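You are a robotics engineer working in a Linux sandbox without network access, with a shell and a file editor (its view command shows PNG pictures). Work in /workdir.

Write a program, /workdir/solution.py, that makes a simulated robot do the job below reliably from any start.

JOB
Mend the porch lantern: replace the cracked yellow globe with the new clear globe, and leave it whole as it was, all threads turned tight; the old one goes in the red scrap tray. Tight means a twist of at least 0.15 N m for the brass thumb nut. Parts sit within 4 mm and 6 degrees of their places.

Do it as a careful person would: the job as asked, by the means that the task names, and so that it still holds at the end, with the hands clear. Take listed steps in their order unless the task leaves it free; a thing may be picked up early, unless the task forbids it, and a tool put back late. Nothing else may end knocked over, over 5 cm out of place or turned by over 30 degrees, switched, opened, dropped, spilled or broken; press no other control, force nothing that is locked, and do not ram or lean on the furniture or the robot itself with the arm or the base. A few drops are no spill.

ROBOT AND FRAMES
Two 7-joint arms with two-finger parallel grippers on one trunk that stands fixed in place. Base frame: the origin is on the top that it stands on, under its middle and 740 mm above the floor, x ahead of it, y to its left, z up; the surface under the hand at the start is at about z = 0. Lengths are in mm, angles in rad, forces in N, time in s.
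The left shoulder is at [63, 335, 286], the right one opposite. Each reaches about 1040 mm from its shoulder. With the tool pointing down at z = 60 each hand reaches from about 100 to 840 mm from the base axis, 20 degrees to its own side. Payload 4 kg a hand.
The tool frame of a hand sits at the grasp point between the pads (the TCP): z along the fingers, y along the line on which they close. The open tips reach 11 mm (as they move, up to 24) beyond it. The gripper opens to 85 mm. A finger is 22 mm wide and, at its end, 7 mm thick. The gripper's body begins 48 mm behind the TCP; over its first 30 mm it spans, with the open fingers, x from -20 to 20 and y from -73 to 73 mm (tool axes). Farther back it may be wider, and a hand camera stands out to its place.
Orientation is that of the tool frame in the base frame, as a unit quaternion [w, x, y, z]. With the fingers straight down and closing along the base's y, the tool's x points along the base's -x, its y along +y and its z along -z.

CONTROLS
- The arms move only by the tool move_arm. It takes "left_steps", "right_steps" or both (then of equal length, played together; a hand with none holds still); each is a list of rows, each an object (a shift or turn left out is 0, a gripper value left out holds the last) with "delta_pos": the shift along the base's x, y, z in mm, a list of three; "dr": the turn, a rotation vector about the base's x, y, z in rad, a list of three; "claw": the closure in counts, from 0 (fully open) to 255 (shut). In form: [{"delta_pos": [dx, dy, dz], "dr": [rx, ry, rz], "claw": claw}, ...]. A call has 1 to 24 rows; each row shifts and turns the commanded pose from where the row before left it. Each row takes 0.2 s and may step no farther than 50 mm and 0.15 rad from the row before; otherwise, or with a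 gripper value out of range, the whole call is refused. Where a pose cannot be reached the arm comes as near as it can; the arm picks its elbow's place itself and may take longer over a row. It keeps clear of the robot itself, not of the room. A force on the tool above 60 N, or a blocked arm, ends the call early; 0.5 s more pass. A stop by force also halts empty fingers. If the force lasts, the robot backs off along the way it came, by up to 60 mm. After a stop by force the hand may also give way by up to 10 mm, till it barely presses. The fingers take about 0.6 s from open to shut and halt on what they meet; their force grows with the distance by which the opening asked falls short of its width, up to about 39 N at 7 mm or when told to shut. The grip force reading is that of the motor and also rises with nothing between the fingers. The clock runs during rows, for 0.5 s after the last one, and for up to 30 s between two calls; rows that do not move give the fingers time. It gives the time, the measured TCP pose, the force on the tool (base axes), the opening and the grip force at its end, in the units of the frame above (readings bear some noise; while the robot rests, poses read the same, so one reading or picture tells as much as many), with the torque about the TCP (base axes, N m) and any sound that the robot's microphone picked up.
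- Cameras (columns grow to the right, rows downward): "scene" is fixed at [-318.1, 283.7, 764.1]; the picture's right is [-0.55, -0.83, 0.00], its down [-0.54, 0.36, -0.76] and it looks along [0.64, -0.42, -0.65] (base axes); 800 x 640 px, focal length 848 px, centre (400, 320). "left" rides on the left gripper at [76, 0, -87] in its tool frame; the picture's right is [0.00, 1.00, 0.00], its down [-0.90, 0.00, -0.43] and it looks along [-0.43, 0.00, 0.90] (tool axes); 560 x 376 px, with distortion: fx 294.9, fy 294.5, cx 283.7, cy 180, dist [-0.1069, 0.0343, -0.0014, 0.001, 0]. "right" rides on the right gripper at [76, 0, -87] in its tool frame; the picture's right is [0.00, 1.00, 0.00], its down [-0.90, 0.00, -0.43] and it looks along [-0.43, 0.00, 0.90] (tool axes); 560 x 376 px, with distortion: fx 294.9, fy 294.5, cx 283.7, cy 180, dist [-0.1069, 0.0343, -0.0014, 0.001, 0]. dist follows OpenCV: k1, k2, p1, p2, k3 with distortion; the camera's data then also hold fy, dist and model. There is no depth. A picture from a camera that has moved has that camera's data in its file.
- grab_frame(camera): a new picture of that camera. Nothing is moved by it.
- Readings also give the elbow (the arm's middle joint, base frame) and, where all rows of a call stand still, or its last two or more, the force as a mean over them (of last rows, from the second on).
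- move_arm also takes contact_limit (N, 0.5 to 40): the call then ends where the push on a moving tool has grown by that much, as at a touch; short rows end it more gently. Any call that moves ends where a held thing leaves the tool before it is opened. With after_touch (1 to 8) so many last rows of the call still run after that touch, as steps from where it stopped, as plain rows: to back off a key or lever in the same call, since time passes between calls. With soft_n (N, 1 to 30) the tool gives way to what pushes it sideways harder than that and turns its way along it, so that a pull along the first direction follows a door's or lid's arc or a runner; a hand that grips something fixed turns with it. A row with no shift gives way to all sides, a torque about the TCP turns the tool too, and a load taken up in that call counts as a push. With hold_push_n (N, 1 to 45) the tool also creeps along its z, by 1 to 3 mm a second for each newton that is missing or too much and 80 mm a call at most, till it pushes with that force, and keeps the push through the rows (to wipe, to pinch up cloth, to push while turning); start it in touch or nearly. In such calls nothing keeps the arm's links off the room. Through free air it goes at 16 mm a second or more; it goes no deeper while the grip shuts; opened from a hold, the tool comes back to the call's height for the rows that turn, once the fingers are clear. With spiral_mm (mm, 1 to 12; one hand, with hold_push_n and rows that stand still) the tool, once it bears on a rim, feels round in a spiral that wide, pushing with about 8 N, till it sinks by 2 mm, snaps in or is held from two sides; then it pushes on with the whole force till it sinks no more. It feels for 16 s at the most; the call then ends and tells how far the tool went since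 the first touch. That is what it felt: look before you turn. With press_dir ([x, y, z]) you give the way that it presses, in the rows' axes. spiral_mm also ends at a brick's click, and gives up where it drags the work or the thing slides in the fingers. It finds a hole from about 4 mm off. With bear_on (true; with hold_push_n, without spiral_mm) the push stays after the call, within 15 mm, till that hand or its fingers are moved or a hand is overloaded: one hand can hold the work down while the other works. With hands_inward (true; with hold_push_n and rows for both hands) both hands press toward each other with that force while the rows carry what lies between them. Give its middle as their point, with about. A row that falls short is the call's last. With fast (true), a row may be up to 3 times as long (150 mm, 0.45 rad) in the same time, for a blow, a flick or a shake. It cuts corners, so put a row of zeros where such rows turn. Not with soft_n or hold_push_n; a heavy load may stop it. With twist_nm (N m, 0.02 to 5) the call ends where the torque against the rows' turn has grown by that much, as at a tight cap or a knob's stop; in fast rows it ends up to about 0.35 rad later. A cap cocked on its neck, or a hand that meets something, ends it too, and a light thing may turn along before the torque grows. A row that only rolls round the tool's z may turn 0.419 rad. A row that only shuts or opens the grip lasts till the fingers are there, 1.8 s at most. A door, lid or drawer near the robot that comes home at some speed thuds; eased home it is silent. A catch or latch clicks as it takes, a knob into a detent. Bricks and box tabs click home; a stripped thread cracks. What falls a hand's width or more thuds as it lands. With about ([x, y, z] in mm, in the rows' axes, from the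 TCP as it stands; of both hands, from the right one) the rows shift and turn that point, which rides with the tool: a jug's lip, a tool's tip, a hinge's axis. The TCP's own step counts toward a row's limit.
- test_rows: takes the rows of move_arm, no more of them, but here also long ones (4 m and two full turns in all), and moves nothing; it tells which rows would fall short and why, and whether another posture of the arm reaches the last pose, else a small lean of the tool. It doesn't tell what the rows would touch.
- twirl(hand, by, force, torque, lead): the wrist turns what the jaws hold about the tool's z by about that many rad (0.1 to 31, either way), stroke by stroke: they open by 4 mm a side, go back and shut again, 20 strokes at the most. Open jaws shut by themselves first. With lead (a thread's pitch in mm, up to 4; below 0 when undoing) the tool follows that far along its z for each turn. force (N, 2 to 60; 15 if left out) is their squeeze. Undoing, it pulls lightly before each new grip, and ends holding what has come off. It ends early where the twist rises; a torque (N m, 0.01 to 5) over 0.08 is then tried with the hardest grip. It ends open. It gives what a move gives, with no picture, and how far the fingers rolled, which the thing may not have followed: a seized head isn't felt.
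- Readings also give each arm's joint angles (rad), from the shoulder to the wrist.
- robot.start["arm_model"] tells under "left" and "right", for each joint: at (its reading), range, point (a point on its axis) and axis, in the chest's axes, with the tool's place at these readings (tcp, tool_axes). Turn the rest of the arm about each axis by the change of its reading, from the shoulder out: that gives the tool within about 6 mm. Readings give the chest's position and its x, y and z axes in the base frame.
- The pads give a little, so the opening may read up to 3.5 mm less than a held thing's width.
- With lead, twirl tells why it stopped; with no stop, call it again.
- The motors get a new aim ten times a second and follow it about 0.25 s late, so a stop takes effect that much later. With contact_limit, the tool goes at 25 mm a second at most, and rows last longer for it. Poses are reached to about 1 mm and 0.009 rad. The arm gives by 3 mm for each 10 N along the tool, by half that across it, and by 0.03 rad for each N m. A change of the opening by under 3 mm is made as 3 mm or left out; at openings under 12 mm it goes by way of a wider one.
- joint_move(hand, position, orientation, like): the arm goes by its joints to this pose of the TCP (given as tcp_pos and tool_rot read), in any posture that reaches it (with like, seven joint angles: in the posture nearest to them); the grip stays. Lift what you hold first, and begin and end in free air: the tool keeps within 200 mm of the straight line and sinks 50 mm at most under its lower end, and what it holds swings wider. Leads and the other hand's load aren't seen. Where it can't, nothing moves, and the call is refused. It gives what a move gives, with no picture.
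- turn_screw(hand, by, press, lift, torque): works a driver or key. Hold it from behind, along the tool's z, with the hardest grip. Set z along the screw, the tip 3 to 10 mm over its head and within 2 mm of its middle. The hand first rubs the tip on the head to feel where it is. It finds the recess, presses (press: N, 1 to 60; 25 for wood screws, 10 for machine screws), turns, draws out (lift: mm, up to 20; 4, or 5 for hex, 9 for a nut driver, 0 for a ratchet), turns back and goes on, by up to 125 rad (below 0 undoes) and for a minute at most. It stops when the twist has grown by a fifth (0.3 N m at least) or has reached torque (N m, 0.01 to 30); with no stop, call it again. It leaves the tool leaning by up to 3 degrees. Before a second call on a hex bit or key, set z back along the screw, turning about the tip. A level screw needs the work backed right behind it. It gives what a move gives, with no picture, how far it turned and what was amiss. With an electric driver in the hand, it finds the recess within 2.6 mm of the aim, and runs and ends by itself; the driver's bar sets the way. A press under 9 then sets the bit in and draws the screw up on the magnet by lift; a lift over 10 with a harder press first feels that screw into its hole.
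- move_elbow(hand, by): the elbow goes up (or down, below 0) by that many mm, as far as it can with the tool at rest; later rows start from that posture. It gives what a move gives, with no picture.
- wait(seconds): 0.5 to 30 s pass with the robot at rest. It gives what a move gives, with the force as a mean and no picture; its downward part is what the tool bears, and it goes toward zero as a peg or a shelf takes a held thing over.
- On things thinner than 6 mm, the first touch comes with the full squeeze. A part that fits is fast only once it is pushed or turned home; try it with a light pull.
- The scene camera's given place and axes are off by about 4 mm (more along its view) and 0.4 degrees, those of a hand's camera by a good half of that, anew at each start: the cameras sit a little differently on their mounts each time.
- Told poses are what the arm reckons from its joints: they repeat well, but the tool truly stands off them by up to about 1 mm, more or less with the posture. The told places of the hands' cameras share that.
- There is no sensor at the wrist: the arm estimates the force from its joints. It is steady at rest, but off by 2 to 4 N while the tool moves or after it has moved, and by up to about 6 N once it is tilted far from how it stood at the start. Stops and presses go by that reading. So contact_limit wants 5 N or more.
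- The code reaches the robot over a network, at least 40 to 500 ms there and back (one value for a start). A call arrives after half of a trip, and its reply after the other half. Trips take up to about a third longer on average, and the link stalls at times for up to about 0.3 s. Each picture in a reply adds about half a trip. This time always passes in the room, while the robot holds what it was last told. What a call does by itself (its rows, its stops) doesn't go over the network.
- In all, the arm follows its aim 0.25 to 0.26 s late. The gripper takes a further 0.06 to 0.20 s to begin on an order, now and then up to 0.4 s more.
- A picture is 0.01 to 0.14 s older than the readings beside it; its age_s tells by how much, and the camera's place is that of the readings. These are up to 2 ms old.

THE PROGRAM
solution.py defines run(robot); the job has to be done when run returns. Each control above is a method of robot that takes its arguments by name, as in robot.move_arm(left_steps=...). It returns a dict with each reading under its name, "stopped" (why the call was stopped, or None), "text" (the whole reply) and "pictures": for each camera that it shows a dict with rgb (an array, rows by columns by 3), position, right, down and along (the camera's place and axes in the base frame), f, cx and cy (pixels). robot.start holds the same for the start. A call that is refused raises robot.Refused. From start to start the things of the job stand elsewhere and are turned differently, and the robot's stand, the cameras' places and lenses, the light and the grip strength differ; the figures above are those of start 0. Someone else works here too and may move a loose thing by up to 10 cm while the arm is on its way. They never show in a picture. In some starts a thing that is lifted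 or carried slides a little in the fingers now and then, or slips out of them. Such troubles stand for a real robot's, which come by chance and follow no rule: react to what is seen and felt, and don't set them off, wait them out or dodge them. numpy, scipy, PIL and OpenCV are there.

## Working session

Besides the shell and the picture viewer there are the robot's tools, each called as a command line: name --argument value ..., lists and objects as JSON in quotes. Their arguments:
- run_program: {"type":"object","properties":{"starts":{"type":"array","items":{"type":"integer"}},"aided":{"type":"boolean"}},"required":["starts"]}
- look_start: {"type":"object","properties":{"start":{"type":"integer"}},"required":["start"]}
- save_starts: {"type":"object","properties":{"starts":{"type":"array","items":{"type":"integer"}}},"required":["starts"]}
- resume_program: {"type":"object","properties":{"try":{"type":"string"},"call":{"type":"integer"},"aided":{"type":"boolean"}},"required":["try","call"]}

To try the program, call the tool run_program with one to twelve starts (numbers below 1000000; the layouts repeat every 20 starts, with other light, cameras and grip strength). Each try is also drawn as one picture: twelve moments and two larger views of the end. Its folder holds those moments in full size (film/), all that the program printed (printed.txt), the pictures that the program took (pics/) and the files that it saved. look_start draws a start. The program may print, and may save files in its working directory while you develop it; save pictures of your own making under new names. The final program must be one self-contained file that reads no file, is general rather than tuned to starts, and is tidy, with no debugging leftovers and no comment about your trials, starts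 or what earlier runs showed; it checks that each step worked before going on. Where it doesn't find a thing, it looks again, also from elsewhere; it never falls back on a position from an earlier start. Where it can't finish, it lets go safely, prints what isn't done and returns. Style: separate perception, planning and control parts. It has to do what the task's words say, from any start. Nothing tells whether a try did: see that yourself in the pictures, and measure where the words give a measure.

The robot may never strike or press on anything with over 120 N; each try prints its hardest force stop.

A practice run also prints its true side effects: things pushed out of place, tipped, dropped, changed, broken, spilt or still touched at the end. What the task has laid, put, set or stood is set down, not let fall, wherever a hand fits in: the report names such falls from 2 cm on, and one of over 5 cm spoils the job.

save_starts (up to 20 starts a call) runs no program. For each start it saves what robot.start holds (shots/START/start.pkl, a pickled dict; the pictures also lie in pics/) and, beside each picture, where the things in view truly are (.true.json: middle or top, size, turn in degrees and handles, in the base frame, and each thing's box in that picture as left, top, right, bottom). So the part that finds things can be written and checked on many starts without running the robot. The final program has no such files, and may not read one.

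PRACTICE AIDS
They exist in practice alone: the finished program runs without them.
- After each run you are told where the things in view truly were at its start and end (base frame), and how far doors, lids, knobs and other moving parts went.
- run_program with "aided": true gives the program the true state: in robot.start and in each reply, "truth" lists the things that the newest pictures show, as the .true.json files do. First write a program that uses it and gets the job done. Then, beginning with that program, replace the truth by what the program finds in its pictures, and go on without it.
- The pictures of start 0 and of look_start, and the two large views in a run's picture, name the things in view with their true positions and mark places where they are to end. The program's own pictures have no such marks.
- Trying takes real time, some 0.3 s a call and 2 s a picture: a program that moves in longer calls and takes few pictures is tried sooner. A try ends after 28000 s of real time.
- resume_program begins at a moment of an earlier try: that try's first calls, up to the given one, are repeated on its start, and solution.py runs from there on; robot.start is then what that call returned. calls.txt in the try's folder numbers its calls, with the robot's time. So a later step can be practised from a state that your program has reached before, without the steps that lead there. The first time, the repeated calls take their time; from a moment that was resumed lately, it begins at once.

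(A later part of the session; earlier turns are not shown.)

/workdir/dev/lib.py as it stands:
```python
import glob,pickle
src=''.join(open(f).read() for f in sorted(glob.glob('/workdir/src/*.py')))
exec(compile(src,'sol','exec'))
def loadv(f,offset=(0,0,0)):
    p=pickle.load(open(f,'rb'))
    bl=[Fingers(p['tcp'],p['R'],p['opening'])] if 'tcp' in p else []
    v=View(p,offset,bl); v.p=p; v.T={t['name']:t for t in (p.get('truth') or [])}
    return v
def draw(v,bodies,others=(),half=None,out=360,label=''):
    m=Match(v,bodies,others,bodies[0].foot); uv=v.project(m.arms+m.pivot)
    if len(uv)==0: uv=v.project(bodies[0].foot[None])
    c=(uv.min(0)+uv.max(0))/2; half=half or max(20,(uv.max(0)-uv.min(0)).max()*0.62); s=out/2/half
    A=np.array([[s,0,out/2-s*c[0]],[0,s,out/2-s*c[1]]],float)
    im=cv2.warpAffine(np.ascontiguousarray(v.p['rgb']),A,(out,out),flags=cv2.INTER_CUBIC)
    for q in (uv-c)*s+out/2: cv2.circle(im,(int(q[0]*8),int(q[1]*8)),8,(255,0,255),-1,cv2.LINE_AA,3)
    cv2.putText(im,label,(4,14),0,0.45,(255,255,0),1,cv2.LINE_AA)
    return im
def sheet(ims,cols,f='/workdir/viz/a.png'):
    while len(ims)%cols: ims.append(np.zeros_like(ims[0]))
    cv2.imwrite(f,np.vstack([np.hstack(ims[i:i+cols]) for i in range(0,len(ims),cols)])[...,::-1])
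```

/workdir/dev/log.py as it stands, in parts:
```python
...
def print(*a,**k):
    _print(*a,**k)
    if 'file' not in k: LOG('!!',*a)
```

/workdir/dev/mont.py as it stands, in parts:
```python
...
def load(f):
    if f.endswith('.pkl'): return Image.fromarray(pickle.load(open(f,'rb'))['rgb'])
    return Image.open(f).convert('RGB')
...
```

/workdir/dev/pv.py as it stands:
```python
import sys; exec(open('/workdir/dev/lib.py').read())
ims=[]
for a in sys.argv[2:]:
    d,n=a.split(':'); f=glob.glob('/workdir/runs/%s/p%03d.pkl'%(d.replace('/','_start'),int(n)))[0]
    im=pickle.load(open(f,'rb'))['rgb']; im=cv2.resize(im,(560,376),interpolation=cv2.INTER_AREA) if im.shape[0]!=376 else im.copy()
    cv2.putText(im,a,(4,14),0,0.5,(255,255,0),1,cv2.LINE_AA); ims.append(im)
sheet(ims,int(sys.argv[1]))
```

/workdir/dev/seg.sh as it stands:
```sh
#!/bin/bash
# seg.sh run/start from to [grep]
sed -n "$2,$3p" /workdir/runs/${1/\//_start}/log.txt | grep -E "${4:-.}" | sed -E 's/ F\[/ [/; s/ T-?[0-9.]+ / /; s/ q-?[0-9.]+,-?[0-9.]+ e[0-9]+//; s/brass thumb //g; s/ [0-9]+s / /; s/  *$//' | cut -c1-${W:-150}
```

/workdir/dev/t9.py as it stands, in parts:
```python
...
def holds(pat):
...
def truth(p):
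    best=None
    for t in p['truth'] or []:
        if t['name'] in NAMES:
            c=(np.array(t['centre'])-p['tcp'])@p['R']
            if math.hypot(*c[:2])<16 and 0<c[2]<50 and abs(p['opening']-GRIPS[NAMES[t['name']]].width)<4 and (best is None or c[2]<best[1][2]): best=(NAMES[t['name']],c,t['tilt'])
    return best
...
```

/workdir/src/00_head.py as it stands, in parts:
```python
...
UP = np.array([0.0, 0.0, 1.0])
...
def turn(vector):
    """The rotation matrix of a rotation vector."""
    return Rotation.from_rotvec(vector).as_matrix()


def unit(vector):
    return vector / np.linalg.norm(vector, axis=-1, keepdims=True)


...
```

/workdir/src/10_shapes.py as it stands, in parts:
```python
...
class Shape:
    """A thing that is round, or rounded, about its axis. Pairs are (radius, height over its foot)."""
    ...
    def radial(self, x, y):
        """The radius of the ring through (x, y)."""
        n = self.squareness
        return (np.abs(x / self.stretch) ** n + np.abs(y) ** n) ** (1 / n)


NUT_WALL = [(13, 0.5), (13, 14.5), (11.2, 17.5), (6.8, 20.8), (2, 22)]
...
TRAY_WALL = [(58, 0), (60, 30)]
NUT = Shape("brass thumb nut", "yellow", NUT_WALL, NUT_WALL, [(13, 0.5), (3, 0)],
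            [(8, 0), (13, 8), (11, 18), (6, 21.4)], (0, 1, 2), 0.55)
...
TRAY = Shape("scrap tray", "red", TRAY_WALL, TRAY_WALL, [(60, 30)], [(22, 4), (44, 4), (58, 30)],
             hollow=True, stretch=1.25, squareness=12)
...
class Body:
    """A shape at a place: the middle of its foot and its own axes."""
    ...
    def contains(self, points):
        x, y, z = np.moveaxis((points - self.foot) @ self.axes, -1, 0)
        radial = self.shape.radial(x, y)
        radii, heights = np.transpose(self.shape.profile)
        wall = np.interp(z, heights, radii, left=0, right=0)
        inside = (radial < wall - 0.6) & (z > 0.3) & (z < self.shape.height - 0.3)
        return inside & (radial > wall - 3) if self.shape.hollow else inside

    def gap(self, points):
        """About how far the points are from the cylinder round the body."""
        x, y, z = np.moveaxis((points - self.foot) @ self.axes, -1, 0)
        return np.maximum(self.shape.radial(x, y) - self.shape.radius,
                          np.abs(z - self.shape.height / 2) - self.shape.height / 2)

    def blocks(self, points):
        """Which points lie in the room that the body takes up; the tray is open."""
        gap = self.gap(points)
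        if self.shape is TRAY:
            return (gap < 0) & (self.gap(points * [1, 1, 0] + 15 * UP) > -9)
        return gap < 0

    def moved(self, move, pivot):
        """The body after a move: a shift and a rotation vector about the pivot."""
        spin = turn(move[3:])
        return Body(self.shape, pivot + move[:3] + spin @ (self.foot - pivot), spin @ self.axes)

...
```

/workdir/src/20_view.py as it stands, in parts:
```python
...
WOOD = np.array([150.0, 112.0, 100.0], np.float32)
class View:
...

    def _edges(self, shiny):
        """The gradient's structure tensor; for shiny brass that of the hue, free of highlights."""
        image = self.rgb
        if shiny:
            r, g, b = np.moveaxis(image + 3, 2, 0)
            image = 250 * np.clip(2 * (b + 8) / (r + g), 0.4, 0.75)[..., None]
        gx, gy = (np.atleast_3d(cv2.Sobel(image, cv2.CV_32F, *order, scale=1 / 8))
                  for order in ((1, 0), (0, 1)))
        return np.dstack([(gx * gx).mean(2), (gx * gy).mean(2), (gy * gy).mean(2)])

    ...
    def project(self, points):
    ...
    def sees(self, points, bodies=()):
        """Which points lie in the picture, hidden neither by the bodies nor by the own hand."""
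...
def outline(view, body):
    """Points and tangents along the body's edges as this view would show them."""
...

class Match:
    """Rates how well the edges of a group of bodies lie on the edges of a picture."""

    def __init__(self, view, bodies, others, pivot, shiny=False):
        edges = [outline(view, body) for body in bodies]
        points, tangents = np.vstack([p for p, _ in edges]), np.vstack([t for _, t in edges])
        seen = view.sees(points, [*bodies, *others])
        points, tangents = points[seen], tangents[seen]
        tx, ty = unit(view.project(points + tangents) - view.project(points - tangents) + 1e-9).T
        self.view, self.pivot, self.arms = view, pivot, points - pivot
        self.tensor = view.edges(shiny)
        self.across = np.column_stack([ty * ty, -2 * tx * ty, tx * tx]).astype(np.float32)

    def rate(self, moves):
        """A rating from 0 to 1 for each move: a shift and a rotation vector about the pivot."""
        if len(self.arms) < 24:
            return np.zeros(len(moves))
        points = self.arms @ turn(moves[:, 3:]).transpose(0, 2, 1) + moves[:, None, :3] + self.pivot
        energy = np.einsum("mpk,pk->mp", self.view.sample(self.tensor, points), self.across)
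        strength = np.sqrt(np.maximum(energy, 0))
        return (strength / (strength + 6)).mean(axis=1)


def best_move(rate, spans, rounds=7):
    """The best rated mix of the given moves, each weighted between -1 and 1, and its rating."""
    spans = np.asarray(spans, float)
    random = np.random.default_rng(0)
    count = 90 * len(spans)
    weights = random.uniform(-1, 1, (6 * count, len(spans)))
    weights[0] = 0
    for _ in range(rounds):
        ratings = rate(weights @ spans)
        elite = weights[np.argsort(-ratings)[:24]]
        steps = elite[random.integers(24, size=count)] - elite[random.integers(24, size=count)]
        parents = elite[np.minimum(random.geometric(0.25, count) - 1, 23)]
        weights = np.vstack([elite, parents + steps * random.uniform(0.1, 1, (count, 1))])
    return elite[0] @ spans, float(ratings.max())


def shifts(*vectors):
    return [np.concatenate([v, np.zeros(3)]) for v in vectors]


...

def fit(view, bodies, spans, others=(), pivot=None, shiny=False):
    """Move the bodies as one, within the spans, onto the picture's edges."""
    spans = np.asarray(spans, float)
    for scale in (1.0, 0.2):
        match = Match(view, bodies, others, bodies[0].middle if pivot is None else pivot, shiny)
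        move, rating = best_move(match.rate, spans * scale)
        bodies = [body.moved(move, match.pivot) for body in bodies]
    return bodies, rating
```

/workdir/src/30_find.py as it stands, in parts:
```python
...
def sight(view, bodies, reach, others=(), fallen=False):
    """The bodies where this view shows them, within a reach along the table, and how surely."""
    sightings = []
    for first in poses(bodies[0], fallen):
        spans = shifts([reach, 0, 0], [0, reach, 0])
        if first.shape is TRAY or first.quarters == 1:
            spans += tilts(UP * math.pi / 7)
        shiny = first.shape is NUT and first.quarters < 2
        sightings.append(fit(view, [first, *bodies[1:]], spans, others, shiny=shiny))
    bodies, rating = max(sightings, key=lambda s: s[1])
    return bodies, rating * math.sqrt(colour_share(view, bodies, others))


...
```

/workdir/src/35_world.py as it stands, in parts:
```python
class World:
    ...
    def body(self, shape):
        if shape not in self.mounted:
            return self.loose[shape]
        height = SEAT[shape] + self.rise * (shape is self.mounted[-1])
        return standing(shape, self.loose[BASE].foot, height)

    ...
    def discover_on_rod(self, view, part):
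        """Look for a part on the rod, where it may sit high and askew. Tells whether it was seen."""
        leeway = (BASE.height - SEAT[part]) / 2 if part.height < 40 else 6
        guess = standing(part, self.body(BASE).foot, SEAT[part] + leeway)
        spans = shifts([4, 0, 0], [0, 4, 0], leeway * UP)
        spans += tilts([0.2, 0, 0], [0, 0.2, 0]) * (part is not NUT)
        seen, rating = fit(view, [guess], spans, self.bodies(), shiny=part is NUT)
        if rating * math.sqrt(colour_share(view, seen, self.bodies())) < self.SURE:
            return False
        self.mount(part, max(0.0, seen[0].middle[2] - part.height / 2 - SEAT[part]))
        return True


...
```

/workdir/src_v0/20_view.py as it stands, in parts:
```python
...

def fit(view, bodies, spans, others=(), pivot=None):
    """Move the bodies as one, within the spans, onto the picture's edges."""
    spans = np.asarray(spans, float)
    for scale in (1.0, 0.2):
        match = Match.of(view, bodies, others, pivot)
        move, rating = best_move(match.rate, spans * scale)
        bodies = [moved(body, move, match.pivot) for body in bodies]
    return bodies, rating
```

```bash
cd /workdir && echo "--6"; dev/seg.sh 011/6 52 112 "HOLD|STANCE|see|nut\[|TOUCH|TWIST|ONROD|search|!!|left the|DONE" | head -24; echo "--5"; dev/seg.sh 011/5 135 165 "STANCE|nut\[|TOUCH|see|!!|refus|short|reach"|tail -9;  W=260 dev/seg.sh 011/5 208 221 | tail -9; echo "--3";  W=230 dev/seg.sh 011/3 190 205
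```

```text
--6
  HOLD [0.5,-0.0,27.2] lean -0.00
#46 Pl base[331,40,91]/-113/0 hood[332,43,161]/-113/0 nut[332,44,197]/-175/0 old[332,43,110]/-113/0
#49 lm [332.0,43.3,355.6] h1.88 [0,1,0] o0.0/34  heard: thud; r3 the held thing left the tool
!! Trying again: the left hand was stopped (stopped in row 3 (left hand): the held thing left the tool; the commanded pose is now the measured one).
#52 Pl hood[332,42,161]/-113/0 nut[332,43,190]/-168/0
  ONROD nut True 0.0 0.78
  see lantern [331.8,42.6,0.0] 0.55
  STANCE [331.8,42.6,250.0] h-3.51 l0.00 c0.0
  see lantern [332.3,42.2,0.0] 0.57
  HOLD [0.1,-0.0,17.8] lean -0.00
#86 Pl base[331,39,91]/-89/0 hood[330,42,161]/100/0 nut[331,42,197]/-142/0 old[331,42,110]/-89/0
  STANCE [332.4,442.1,17.3] h2.89 l-0.00 c1.3
#92 Pl nut[333,442,348]/-84/0
#94 lm [332.8,442.3,23.9] h2.89 [1,1,2] o25.5/42 co=6.0 r3 TOUCH
#95 lm [332.7,442.3,23.9] h2.89 [0,1,2] o25.5/42 co=6.0 r2 TOUCH
#99 Pl nut[333,442,11]/-84/0
  see nut [333.3,441.4,-0.5] 0.75
== DONE nut None real 1733
--5
#128 rm [100.5,151.4,355.7] h0.82 t37 [2,0,-3] o25.9/29  right hand out of reach, approached as far as the arm can: row 4 (row 4: the arm would meet t
#129 test right hand would fall short: row 1, 2, 3, 4, 5, 6, 7 (row 1: the arm would meet the robot's body; short by 47.0 mm and 0.122 rad; another po
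  STANCE [136.5,156.7,24.3] h3.45 l1.07 c6.1
#132 Pr nut[128,153,334]/-112/53
#134 rm [137.1,157.1,34.7] h-2.83 t50 [2,-1,0] o25.9/29 co=6.0 r3 TOUCH
#135 rm [137.3,157.6,34.6] h-2.82 t50 [1,-1,-0] o25.9/29 co=6.0 r2 TOUCH
#139 Pr nut[160,169,13]/-81/90 tray[291,156,15]/-90/0
  see nut [159.6,168.2,13.0] 0.00 Q1 y0.36
!! harness tip nut the nut is not seen where it was put
#193 rm [132.9,162.4,354.2] h2.19 t2 [2,0,-1] o25.9/28
#194 joint_move was refused: it found no way there; nothing moved {'position': '[102.4,151.55,355.0]', 'like': '[2.0,0.65,0.0,1.31,0.92,1.77,-2.15]'}
#195 rm [132.8,162.5,354.3] h2.19 t2 [2,1,-1] o25.9/28 by=300 right hand out of reach, approached as far as the arm can: row 1
#196 rm [117.7,157.3,354.6] h1.07 t30 [2,1,-2] o25.9/30
#197 joint_move was refused: it found no way there; nothing moved {'position': '[102.4,151.55,355.0]', 'like': '[2.0,0.65,0.0,1.31,0.92,1.77,-2.15]'}
#198 rm [117.7,157.2,354.2] h1.07 t30 [2,1,-2] o25.9/29 by=300 right hand out of reach, approached as far as the arm can: row 1
#199 rm [112.1,155.5,354.4] h0.73 t38 [2,0,-2] o25.9/28  right hand out of reach, approached as far as the arm can: row 4 (row 4: the arm would meet the robot's body; short by 1.0 mm and 0.105 rad)
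#200 rm [112.1,155.5,354.6] h0.73 t39 [2,0,-3] o25.9/29  right hand out of reach, approached as far as the arm can: row 1 (row 1: the arm would meet the robot's body; short by 1.0 mm and 0.122 rad)
!! harness trouble the right hand did not get to [102. 152. 355.]
--3
  see nut [55.2,-54.6,13.0] 0.40 Q1 y1.79
  search nut [('[56.0,-53.0]', 1, 0.42)]
#171 lj [279.8,469.7,476.2] h1.25 [-2,1,1] o45.6/0
#172 Ps
#173 Pl
#174 Pr
  search nut [('[376.0,95.0]', 1, 0.53), ('[76.0,-31.0]', 1, 0.46), ('[249.0,132.0]', 1, 0.0)]
#175 lj [75.8,-31.2,355.3] h1.09 [-1,1,-0] o45.6/0
#176 Pl
  see nut [55.0,-54.4,13.0] 0.35 Q1 y1.80
  search nut [('[56.0,-57.0]', 1, 0.43)]
#177 lj [60.4,-50.5,355.8] h1.03 t14 [-3,3,1] o45.6/0
#178 test left hand would fall short: row 4 (row 4: the arm would meet the robot's body; short by 55.0 mm and 0.0 rad; no clear posture reaches the last pose from here)
#179 lj [55.2,-61.3,354.9] h1.22 t14 [-0,0,-1] o45.6/0
#180 test left hand would fall short: row 4 (row 4: the arm would meet the robot's body; short by 42.0 mm and 0.0 rad; no clear posture reaches the last pose from here)
!! harness trouble the left hand has no room there
```

```bash
cd /workdir && for s in 2 15 18 3 8; do echo "--$s"; n=$(grep -n "RIGHTED nut" runs/011_start$s/log.txt | cut -d: -f1); m=$(grep -n "RIGHTED reflector" runs/011_start$s/log.txt | cut -d: -f1); W=110 dev/seg.sh 011/$s $n $m "reflector\[|HOLD|see refl|o0.0|!!|TOUCH" | tail -n +3 | head -$((s==2?30:9)); done
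```

```text
--2
  HOLD [6.6,0.0,27.8] lean -0.70
#239 Pr lantern reflector[379,-179,350]/-14/109
#241 rm [386.0,-196.3,31.6] h1.93 t53 [-4,3,1] o57.6/28 co=6.0 r4 TOUCH
#245 Pr lantern reflector[379,-195,10]/-53/180
  see reflector [378.5,-194.3,10.0] 0.47 Q2 y0.00
  see reflector [377.3,-193.9,10.0] 0.89 Q2 y0.00
  see reflector [377.7,-192.0,10.0] 0.69 Q2 y0.00
  HOLD [-7.6,-0.0,12.6] lean 2.44
#296 Pr lantern reflector[379,-180,350]/-97/71
#298 rm [386.1,-195.0,33.4] h1.94 t53 [-6,2,3] o57.6/28 co=6.0 r4 TOUCH
#302 Pr lantern reflector[396,-203,10]/-74/0
  see reflector [377.7,-190.0,0.0] 0.11
!! harness trouble the reflector is not seen where it was put
--15
  HOLD [6.9,-0.0,27.5] lean -0.70
#196 Pl lantern reflector[361,454,350]/-127/109
#198 lm [371.2,439.9,31.6] h2.14 t53 [-2,-2,5] o57.2/36 co=6.0 r4 TOUCH
#202 Pl lantern reflector[361,454,27]/-127/109
  see reflector [372.0,429.2,-0.0] 0.00
!! harness tip reflector the reflector is not seen where it was put
  see reflector [374.7,427.8,10.0] 0.82 Q2 y0.00
  see reflector [373.0,429.0,10.0] 0.67 Q2 y0.00
  HOLD [-7.5,0.0,12.6] lean 2.44
--18
  HOLD [6.6,-0.0,27.2] lean -0.70
#244 Pr lantern reflector[459,-250,352]/127/109
#246 rm [449.2,-263.5,30.3] h0.96 t53 [0,2,-2] o56.6/30 co=6.0 r4 TOUCH
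#250 Pr lantern reflector[437,-281,10]/100/180
  see reflector [441.9,-258.5,-0.0] 0.00
!! harness tip reflector the reflector is not seen where it was put
  see reflector [438.1,-281.2,10.0] 0.88 Q2 y0.00
  see reflector [438.5,-284.3,10.0] 0.61 Q2 y0.00
  HOLD [-7.6,-0.0,12.8] lean 2.44
--3
#282 rm [373.8,-197.9,25.1] h0.39 t37 [1,-1,6] o0.0/27
!! harness tip reflector the fingers did not close on the reflector
#288 Pr lantern reflector[331,-217,10]/93/0
--8
#149 rm [136.3,152.5,25.0] h1.17 t37 [-3,-1,2] o0.0/18
!! harness tip reflector the fingers did not close on the reflector
#155 Pr lantern reflector[106,110,10]/-73/0
```

```bash
cd /workdir && sed -n 58,104p runs/011_start6/log.txt | sed -E 's/ F\[/ [/; s/ q-?[0-9.]+,-?[0-9.]+ e[0-9]+//' | cut -c1-130 | grep -v "o25.[0-9]/[0-9]*  *$"; python3 dev/pv.py 3 011/6:52 011/3:176 011/3:172
```

```text
#50 202s lm [331.9,43.2,355.2] h1.88 [1,1,0] T-0.01 o46.4/0  
#51 204s lm [332.6,43.3,265.4] h1.88 [-0,1,1] T0.15 o46.4/0  
#52 Pl hood[332,42,161]/-113/0 nut[332,43,190]/-168/0
  ONROD brass thumb nut True 0.0 0.78
#54 206s lm [331.8,43.2,355.8] h1.88 [1,1,0] T0.01 o46.4/0  
#55 223s lj [332.3,43.1,354.6] h2.78 [-1,1,0] T-0.03 o46.4/0  
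#56 Pl 
  see lantern [331.8,42.6,0.0] 0.55 
  STANCE [331.8,42.6,250.0] h-3.51 l0.00 c0.0
#58 226s lm [331.4,42.6,250.1] h2.77 [0,-0,-0] T0.01 o46.4/0  
#59 Pl 
  see lantern [332.3,42.2,0.0] 0.57 
#60 228s lm [332.1,42.2,226.0] h2.77 [-1,2,1] T0.05 o46.4/0  
#61 230s lm [332.2,41.8,201.3] h2.77 [-0,1,1] T0.18 o46.4/0 co=6.0 
#62 232s lm [332.3,42.2,201.5] h2.77 [1,3,1] T0.12 o26.1/41  
#63 241s lm [332.3,40.5,196.9] h1.87 [-2,2,11] T-0.33 o25.5/42 ho=12.0 
#64 247s lm [332.2,43.2,201.3] h2.77 [1,1,0] T0.03 o36.5/0  
#66 258s lm [333.1,42.2,196.9] h1.87 [1,2,10] T-0.35 o25.5/42 ho=12.0 
#67 264s lm [332.4,43.0,202.6] h2.77 [-0,-1,0] T-0.03 o36.5/0  
#69 275s lm [333.7,42.4,196.9] h1.87 [-0,2,12] T-0.47 o25.5/42 ho=12.0 
#70 281s lm [331.4,43.2,202.7] h2.77 [0,0,1] T-0.01 o36.5/0  
#72 292s lm [334.3,42.4,196.9] h1.87 [2,2,14] T-0.35 o25.2/41 ho=12.0 
#73 298s lm [330.6,43.1,202.8] h2.77 [-0,1,0] T-0.02 o36.5/0  
#75 309s lm [333.4,41.4,197.1] h1.88 [1,2,12] T-0.31 o25.5/42 ho=12.0 
#76 315s lm [331.3,42.3,204.4] h2.77 [1,0,1] T0.03 o36.0/0  
#78 326s lm [333.3,41.8,196.9] h1.88 [1,3,11] T-0.28 o25.5/42 ho=12.0 
#79 332s lm [331.7,43.1,205.2] h2.77 [0,1,-0] T0.02 o36.0/0  
#81 342s lm [331.4,40.8,196.7] h1.88 [0,2,12] T-0.21 o25.5/42 ho=12.0 
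#82 349s lm [331.1,43.6,206.7] h2.76 [1,1,-1] T0.09 o36.5/0  
#83 350s lm [331.2,41.3,206.6] h2.77 [-1,-2,-2] T0.03 o26.1/42  
#84 359s lm [331.2,41.7,196.8] h1.87 [-2,2,11] T-0.32 o25.5/42 ho=12.0 
  HOLD [0.1,-0.0,17.8] lean -0.00
#86 Pl base[331,39,91]/-89/0 hood[330,42,161]/100/0 nut[331,42,197]/-142/0 old[331,42,110]/-89/0
  STANCE [332.4,442.1,17.3] h2.89 l-0.00 c1.3
#92 Pl nut[333,442,348]/-84/0
  FOLLOW False [0.1,-0.0,17.8] tilt -0 [0.71, 0.49]
```

View /workdir/viz/a.png

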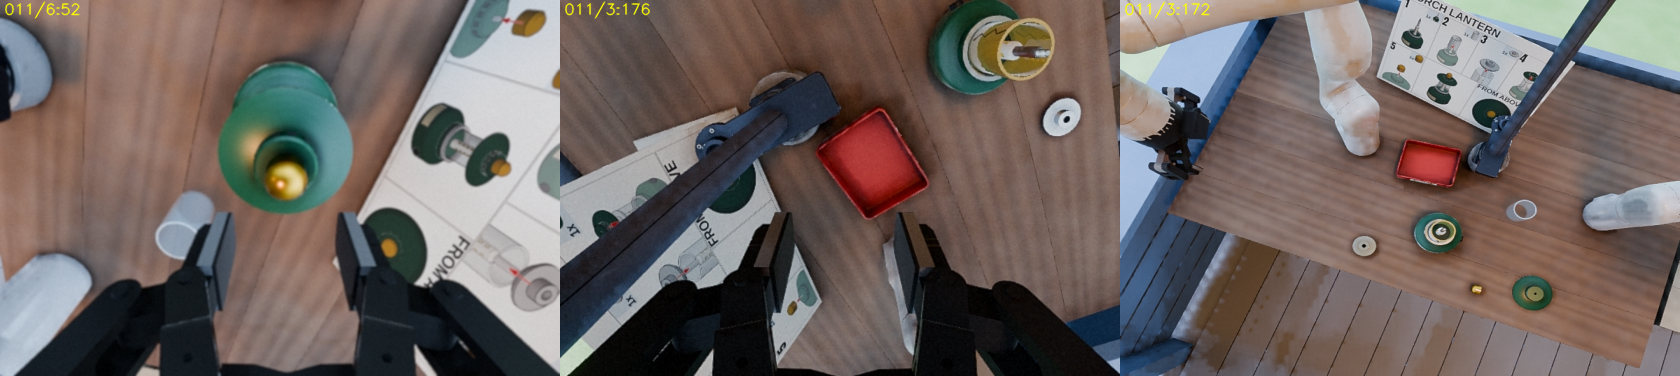

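```bash
cd /workdir && cat > dev/ed.py <<'E'
def sub(f,a,b):
    f='/workdir/src/'+f; s=open(f).read(); assert s.count(a)==1,(f,s.count(a),a); open(f,'w').write(s.replace(a,b))
def cut(f,a,b,new):
    f='/workdir/src/'+f; s=open(f).read(); i=s.index(a); j=s.index(b,i); open(f,'w').write(s[:i]+new+s[j:])
E
python3 - <<'E'
exec(open('/workdir/dev/ed.py').read())
sub('10_shapes.py','NUT = Shape("brass thumb nut", "yellow",','NUT = Shape("brass thumb nut", "brass",')
sub('10_shapes.py',"""        gap = self.gap(points)
        if self.shape is TRAY:
            return (gap < 0) & (self.gap(points * [1, 1, 0] + 15 * UP) > -9)
        return gap < 0
""","""        x, y, z = np.moveaxis((points - self.foot) @ self.axes, -1, 0)
        radii, heights = np.transpose(self.shape.profile)
        wall = np.interp(z, heights, np.maximum.accumulate(radii[::-1])[::-1], left=0, right=0)
        depth = wall - self.shape.radial(x, y)
        return (depth > 0) & (depth < (8 if self.shape is TRAY else math.inf))
""")
sub('20_view.py',"""            "red":""","""            "brass": lambda: np.maximum(margins["yellow"](),
                                        np.minimum.reduce([r / WOOD[0] - 1.6, r / g - 1.02, g / b - 1])),
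            "red":""")
cut('20_view.py','class Match:','def best_move','''class Match:
    """Rates how well the edges of a group of bodies lie on the edges of a picture."""

    def __init__(self, view, bodies, others, pivot, by_hue=False):
        edges = [outline(view, body) for body in bodies]
        points, tangents = np.vstack([p for p, _ in edges]), np.vstack([t for _, t in edges])
        seen = view.sees(points, [*bodies, *others])
        points, tangents = points[seen], tangents[seen]
        tx, ty = unit(view.project(points + tangents) - view.project(points - tangents) + 1e-9).T
        self.view, self.pivot, self.points = view, pivot, points
        self.tensor = view.edges(by_hue)
        self.across = np.column_stack([ty * ty, -2 * tx * ty, tx * tx]).astype(np.float32)

    def sample(self, image, points, moves):
        spins = turn(moves[:, 3:]).transpose(0, 2, 1)
        return self.view.sample(image, (points - self.pivot) @ spins + moves[:, None, :3] + self.pivot)

    def rate(self, moves):
        """A rating from 0 to 1 for each move: a shift and a rotation vector about the pivot."""
        if len(self.points) < 24:
            return np.zeros(len(moves))
        energy = np.einsum("mpk,pk->mp", self.sample(self.tensor, self.points, moves), self.across)
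        strength = np.sqrt(np.maximum(energy, 0))
        return (strength / (strength + 6)).mean(axis=1)


class BrassMatch(Match):
    """Rates the nut's shading too: it is bright where it mirrors the ceiling, and its hole is dark."""

    def __init__(self, view, bodies, others, pivot):
        nut = bodies[0]
        super().__init__(view, bodies, others, pivot, by_hue=nut.quarters < 2)
        profile, points, normals = np.array([(0, 0), (3, 0), *NUT_WALL], float), [], []
        for start, end in zip(profile, profile[1:]):
            outward, upward = unit(end - start)
            for radius, height in np.linspace(start, end, 2 * int(math.dist(start, end) / 2) + 3)[1::2]:
                ring, tangents = nut.ring(radius, height, int(8 + 2 * radius))
                points.append(ring)
                normals.append(np.cross(tangents, nut.axis) * upward - nut.axis * outward)
        points, normals = np.vstack(points), np.vstack(normals)
        rays = unit(view.eye - points)
        facing, hole = (normals * rays).sum(axis=1), np.linalg.norm(points - nut.foot, axis=1) < 3
        seen = (facing > 0.25) & view.sees(points, others)
        mirrored = 2 * facing * normals[:, 2] - rays[:, 2]
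        self.surface, self.weights = points[seen], (facing * (1 + 6 * hole))[seen]
        self.shading = (np.clip((mirrored + 0.1) / 0.7, 0, 1) * ~hole)[seen]
        self.brightness = view.rgb[..., 1].copy()

    def rate(self, moves):
        if len(self.surface) < 24:
            return np.zeros(len(moves))
        weights = self.weights / self.weights.sum()
        seen = self.sample(self.brightness, self.surface, moves)
        seen, shading = seen - (seen @ weights)[:, None], self.shading - self.shading @ weights
        spread = np.sqrt(seen ** 2 @ weights * (shading ** 2 @ weights) + 1e-6)
        return 0.7 * super().rate(moves) + 0.3 * (seen @ (weights * shading)) / spread


''')
cut('20_view.py','def fit(','    return bodies, rating','''def fit(view, bodies, spans, others=(), pivot=None):
    """Move the bodies as one, within the spans, onto the picture's edges."""
    spans = np.asarray(spans, float)
    kind = BrassMatch if bodies[0].shape is NUT else Match
    for scale in (1.0, 0.2):
        match = kind(view, bodies, others, bodies[0].middle if pivot is None else pivot)
        move, rating = best_move(match.rate, spans * scale)
        bodies = [body.moved(move, match.pivot) for body in bodies]
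''')
sub('20_view.py','''    def _edges(self, shiny):
        """The gradient's structure tensor; for shiny brass that of the hue, free of highlights."""
        image = self.rgb
        if shiny:''','''    def _edges(self, by_hue):
        """The gradient's structure tensor; that of the hue is free of the highlights on brass."""
        image = self.rgb
        if by_hue:''')
sub('30_find.py',"""        shiny = first.shape is NUT and first.quarters < 2
        sightings.append(fit(view, [first, *bodies[1:]], spans, others, shiny=shiny))
""","""        sightings.append(fit(view, [first, *bodies[1:]], spans, others))
""")
sub('35_world.py',"spans, self.bodies(), shiny=part is NUT)","spans, self.bodies())")
E
sed -i 's/uv=v.project(m.arms+m.pivot)/uv=v.project(m.points)/' dev/lib.py
cat > dev/t18.py <<'E'
__name__='x'
exec(open('/workdir/dev/t9.py').read())
R=[]
for pat in ('009*','011*'):
  for h in holds(pat):
    for i,(f,l) in enumerate(h[1:]):
        p=pickle.load(open(f,'rb')); t=truth(p)
        if t is None or t[0] is not NUT or abs(p['R'][2,2])<0.999: continue
        v=loadv(f,p['offset']); tcp,A=p['tcp'],p['R']; x,y,z=A.T; tr=t[1]+[0,0,11]; g=Body(NUT,tcp+z*h[0][1][2]); row=[]
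        for K in (lambda *a:Match(*a),lambda *a:Match(*a,by_hue=True),BrassMatch):
            b=g
            for sc in (1,0.2):
                m=K(v,[b],(),b.middle); mv,r=best_move(m.rate,np.array(shifts(7*x,2*y))*sc); b=b.moved(mv,m.pivot)
            row+=[((b.foot-tcp)@A-tr)[0],r]
        R.append(row); print(f[18:-4],(tr-h[0][1]).round(1),np.round(row,2))
R=np.array(R); print(R.mean(0).round(2),R.std(0).round(2))
E
python3 dev/t18.py | tail -42
```

```text
start12/p050 [-0.1  0.3 -0. ] [1.2  0.79 1.63 0.58 1.63 0.57]
start12/p270 [-1.6  0.5 -0.1] [-0.19  0.76 -1.13  0.45 -1.12  0.5 ]
start12/p275 [-1.1 -0.   0.1] [1.21 0.79 1.67 0.61 1.67 0.6 ]
start12/p297 [-0.2  0.1 -0.2] [-0.41  0.72 -1.4   0.48 -1.41  0.52]
start40/p050 [-0.5 -0.5  0. ] [-0.05  0.82  0.22  0.62  0.22  0.6 ]
start41/p051 [-0.9  0.1  0.4] [0.36 0.68 0.68 0.68 0.69 0.65]
start41/p212 [-0.4  0.2 -0.9] [0.85 0.68 0.1  0.68 0.64 0.64]
start43/p050 [-0.5 -0.3 -0.6] [-0.42  0.83 -0.16  0.76 -0.15  0.68]
start43/p217 [0.5 0.1 0.9] [0.82 0.64 0.6  0.64 0.76 0.62]
start43/p222 [0.6 0.1 1.2] [-0.29  0.71  0.09  0.74  0.07  0.64]
start43/p243 [ 0.3 -0.2  0.4] [0.44 0.66 0.19 0.71 0.38 0.68]
start43/p248 [ 1.  -0.4 -0.2] [-1.52  0.69 -1.21  0.75 -1.25  0.65]
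start43/p270 [ 0.7 -0.1 -0.2] [0.53 0.66 0.38 0.71 0.48 0.68]
start43/p275 [ 0.8 -0.5  0.1] [-0.77  0.7  -0.55  0.76 -0.56  0.65]
start43/p296 [ 0.4  0.1 -0.6] [0.13 0.65 0.05 0.77 0.14 0.73]
start44/p050 [-2.4  0.9  0.3] [0.8  0.81 1.23 0.55 1.23 0.55]
start44/p060 [-2.5  0.6 -0.1] [0.8  0.81 1.18 0.57 1.18 0.57]
start47/p050 [-0.7  0.3  0.3] [-0.58  0.81 -0.11  0.65 -0.11  0.62]
start6/p050 [-1.1  0.4 -0.2] [1.05 0.79 1.37 0.55 1.39 0.52]
start6/p246 [ 0.7 -0.4 -0.4] [-0.46  0.64 -1.2   0.64 -1.15  0.59]
start0/p052 [-1.2 -0.1 -0.3] [1.42 0.75 1.54 0.66 1.54 0.64]
start1/p052 [-0.4 -0.8  0.5] [0.48 0.78 0.3  0.71 0.46 0.63]
start10/p053 [-1.5 -0.4  0.1] [1.61 0.84 1.58 0.8  1.67 0.71]
start13/p052 [-0.7  0.1  0. ] [0.01 0.86 0.03 0.8  0.19 0.69]
start15/p052 [-1.3  0.1 -0.2] [0.73 0.8  0.95 0.61 0.95 0.59]
start18/p052 [-0.6 -0.4  0. ] [0.89 0.79 0.49 0.67 0.57 0.59]
start2/p052 [-0.7 -0.3  0.6] [0.65 0.83 0.45 0.81 0.54 0.71]
start3/p052 [0.5 0.2 0.3] [-0.94  0.8  -0.84  0.6  -0.83  0.58]
start4/p052 [-1.5 -0.2 -0.2] [0.57 0.79 0.76 0.64 0.75 0.65]
start5/p052 [ 0.   0.2 -0.3] [0.45 0.75 0.33 0.63 0.32 0.58]
start6/p092 [-1.3 -0.2  0.7] [0.38 0.71 0.01 0.48 0.14 0.5 ]
start8/p052 [-1.2  0.  -0.1] [0.62 0.78 0.65 0.58 0.65 0.59]
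[0.32 0.75 0.31 0.65 0.37 0.62] [0.72 0.06 0.85 0.09 0.85 0.06]
```

```bash
cd /workdir && ls src dev runs | head -100 && wc -l src/*.py
```

```text
dev:
chk.py
ctx.sh
drops.py
ds.pkl
ds.py
e1.py
e2.py
e3.py
e4.py
e5.py
e6.py
ed.py
lib.py
log.py
mont.py
prof.py
pv.py
seg.sh
sl.sh
t1.py
t10.py
t11.py
t12.py
t13.py
t14.py
t15.py
t16.py
t17.py
t17b.py
t18.py
t2.py
t3.py
t4.py
t5.py
t6.py
t7.py
t8.py
t9.py
x1.py
x2.py
xl.py
xlib.py

runs:
002_start0
003_start0
004_start0
004_start2
004_start8
005_start0
005_start14
005_start2
006_start0
006_start10
006_start12
006_start2
006_start6
006_start8
007_start20
007_start21
007_start22
007_start23
007_start24
007_start25
007_start26
007_start27
007_start28
007_start29
007_start30
007_start31
008_start32
008_start33
008_start34
008_start35
008_start36
008_start37
008_start38
008_start39
009_start12
009_start40
009_start41
009_start43
009_start44
009_start47
009_start54
009_start6
010_start1
010_start16
010_start3
010_start5
010_start7
010_start9
011_start0
011_start1
011_start10
011_start13
011_start15
011_start18
011_start2
   49 src/00_head.py
  142 src/10_shapes.py
  216 src/20_view.py
   86 src/30_find.py
  156 src/35_world.py
  180 src/40_plan.py
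  228 src/50_arm.py
  494 src/60_job.py
 1551 total
```

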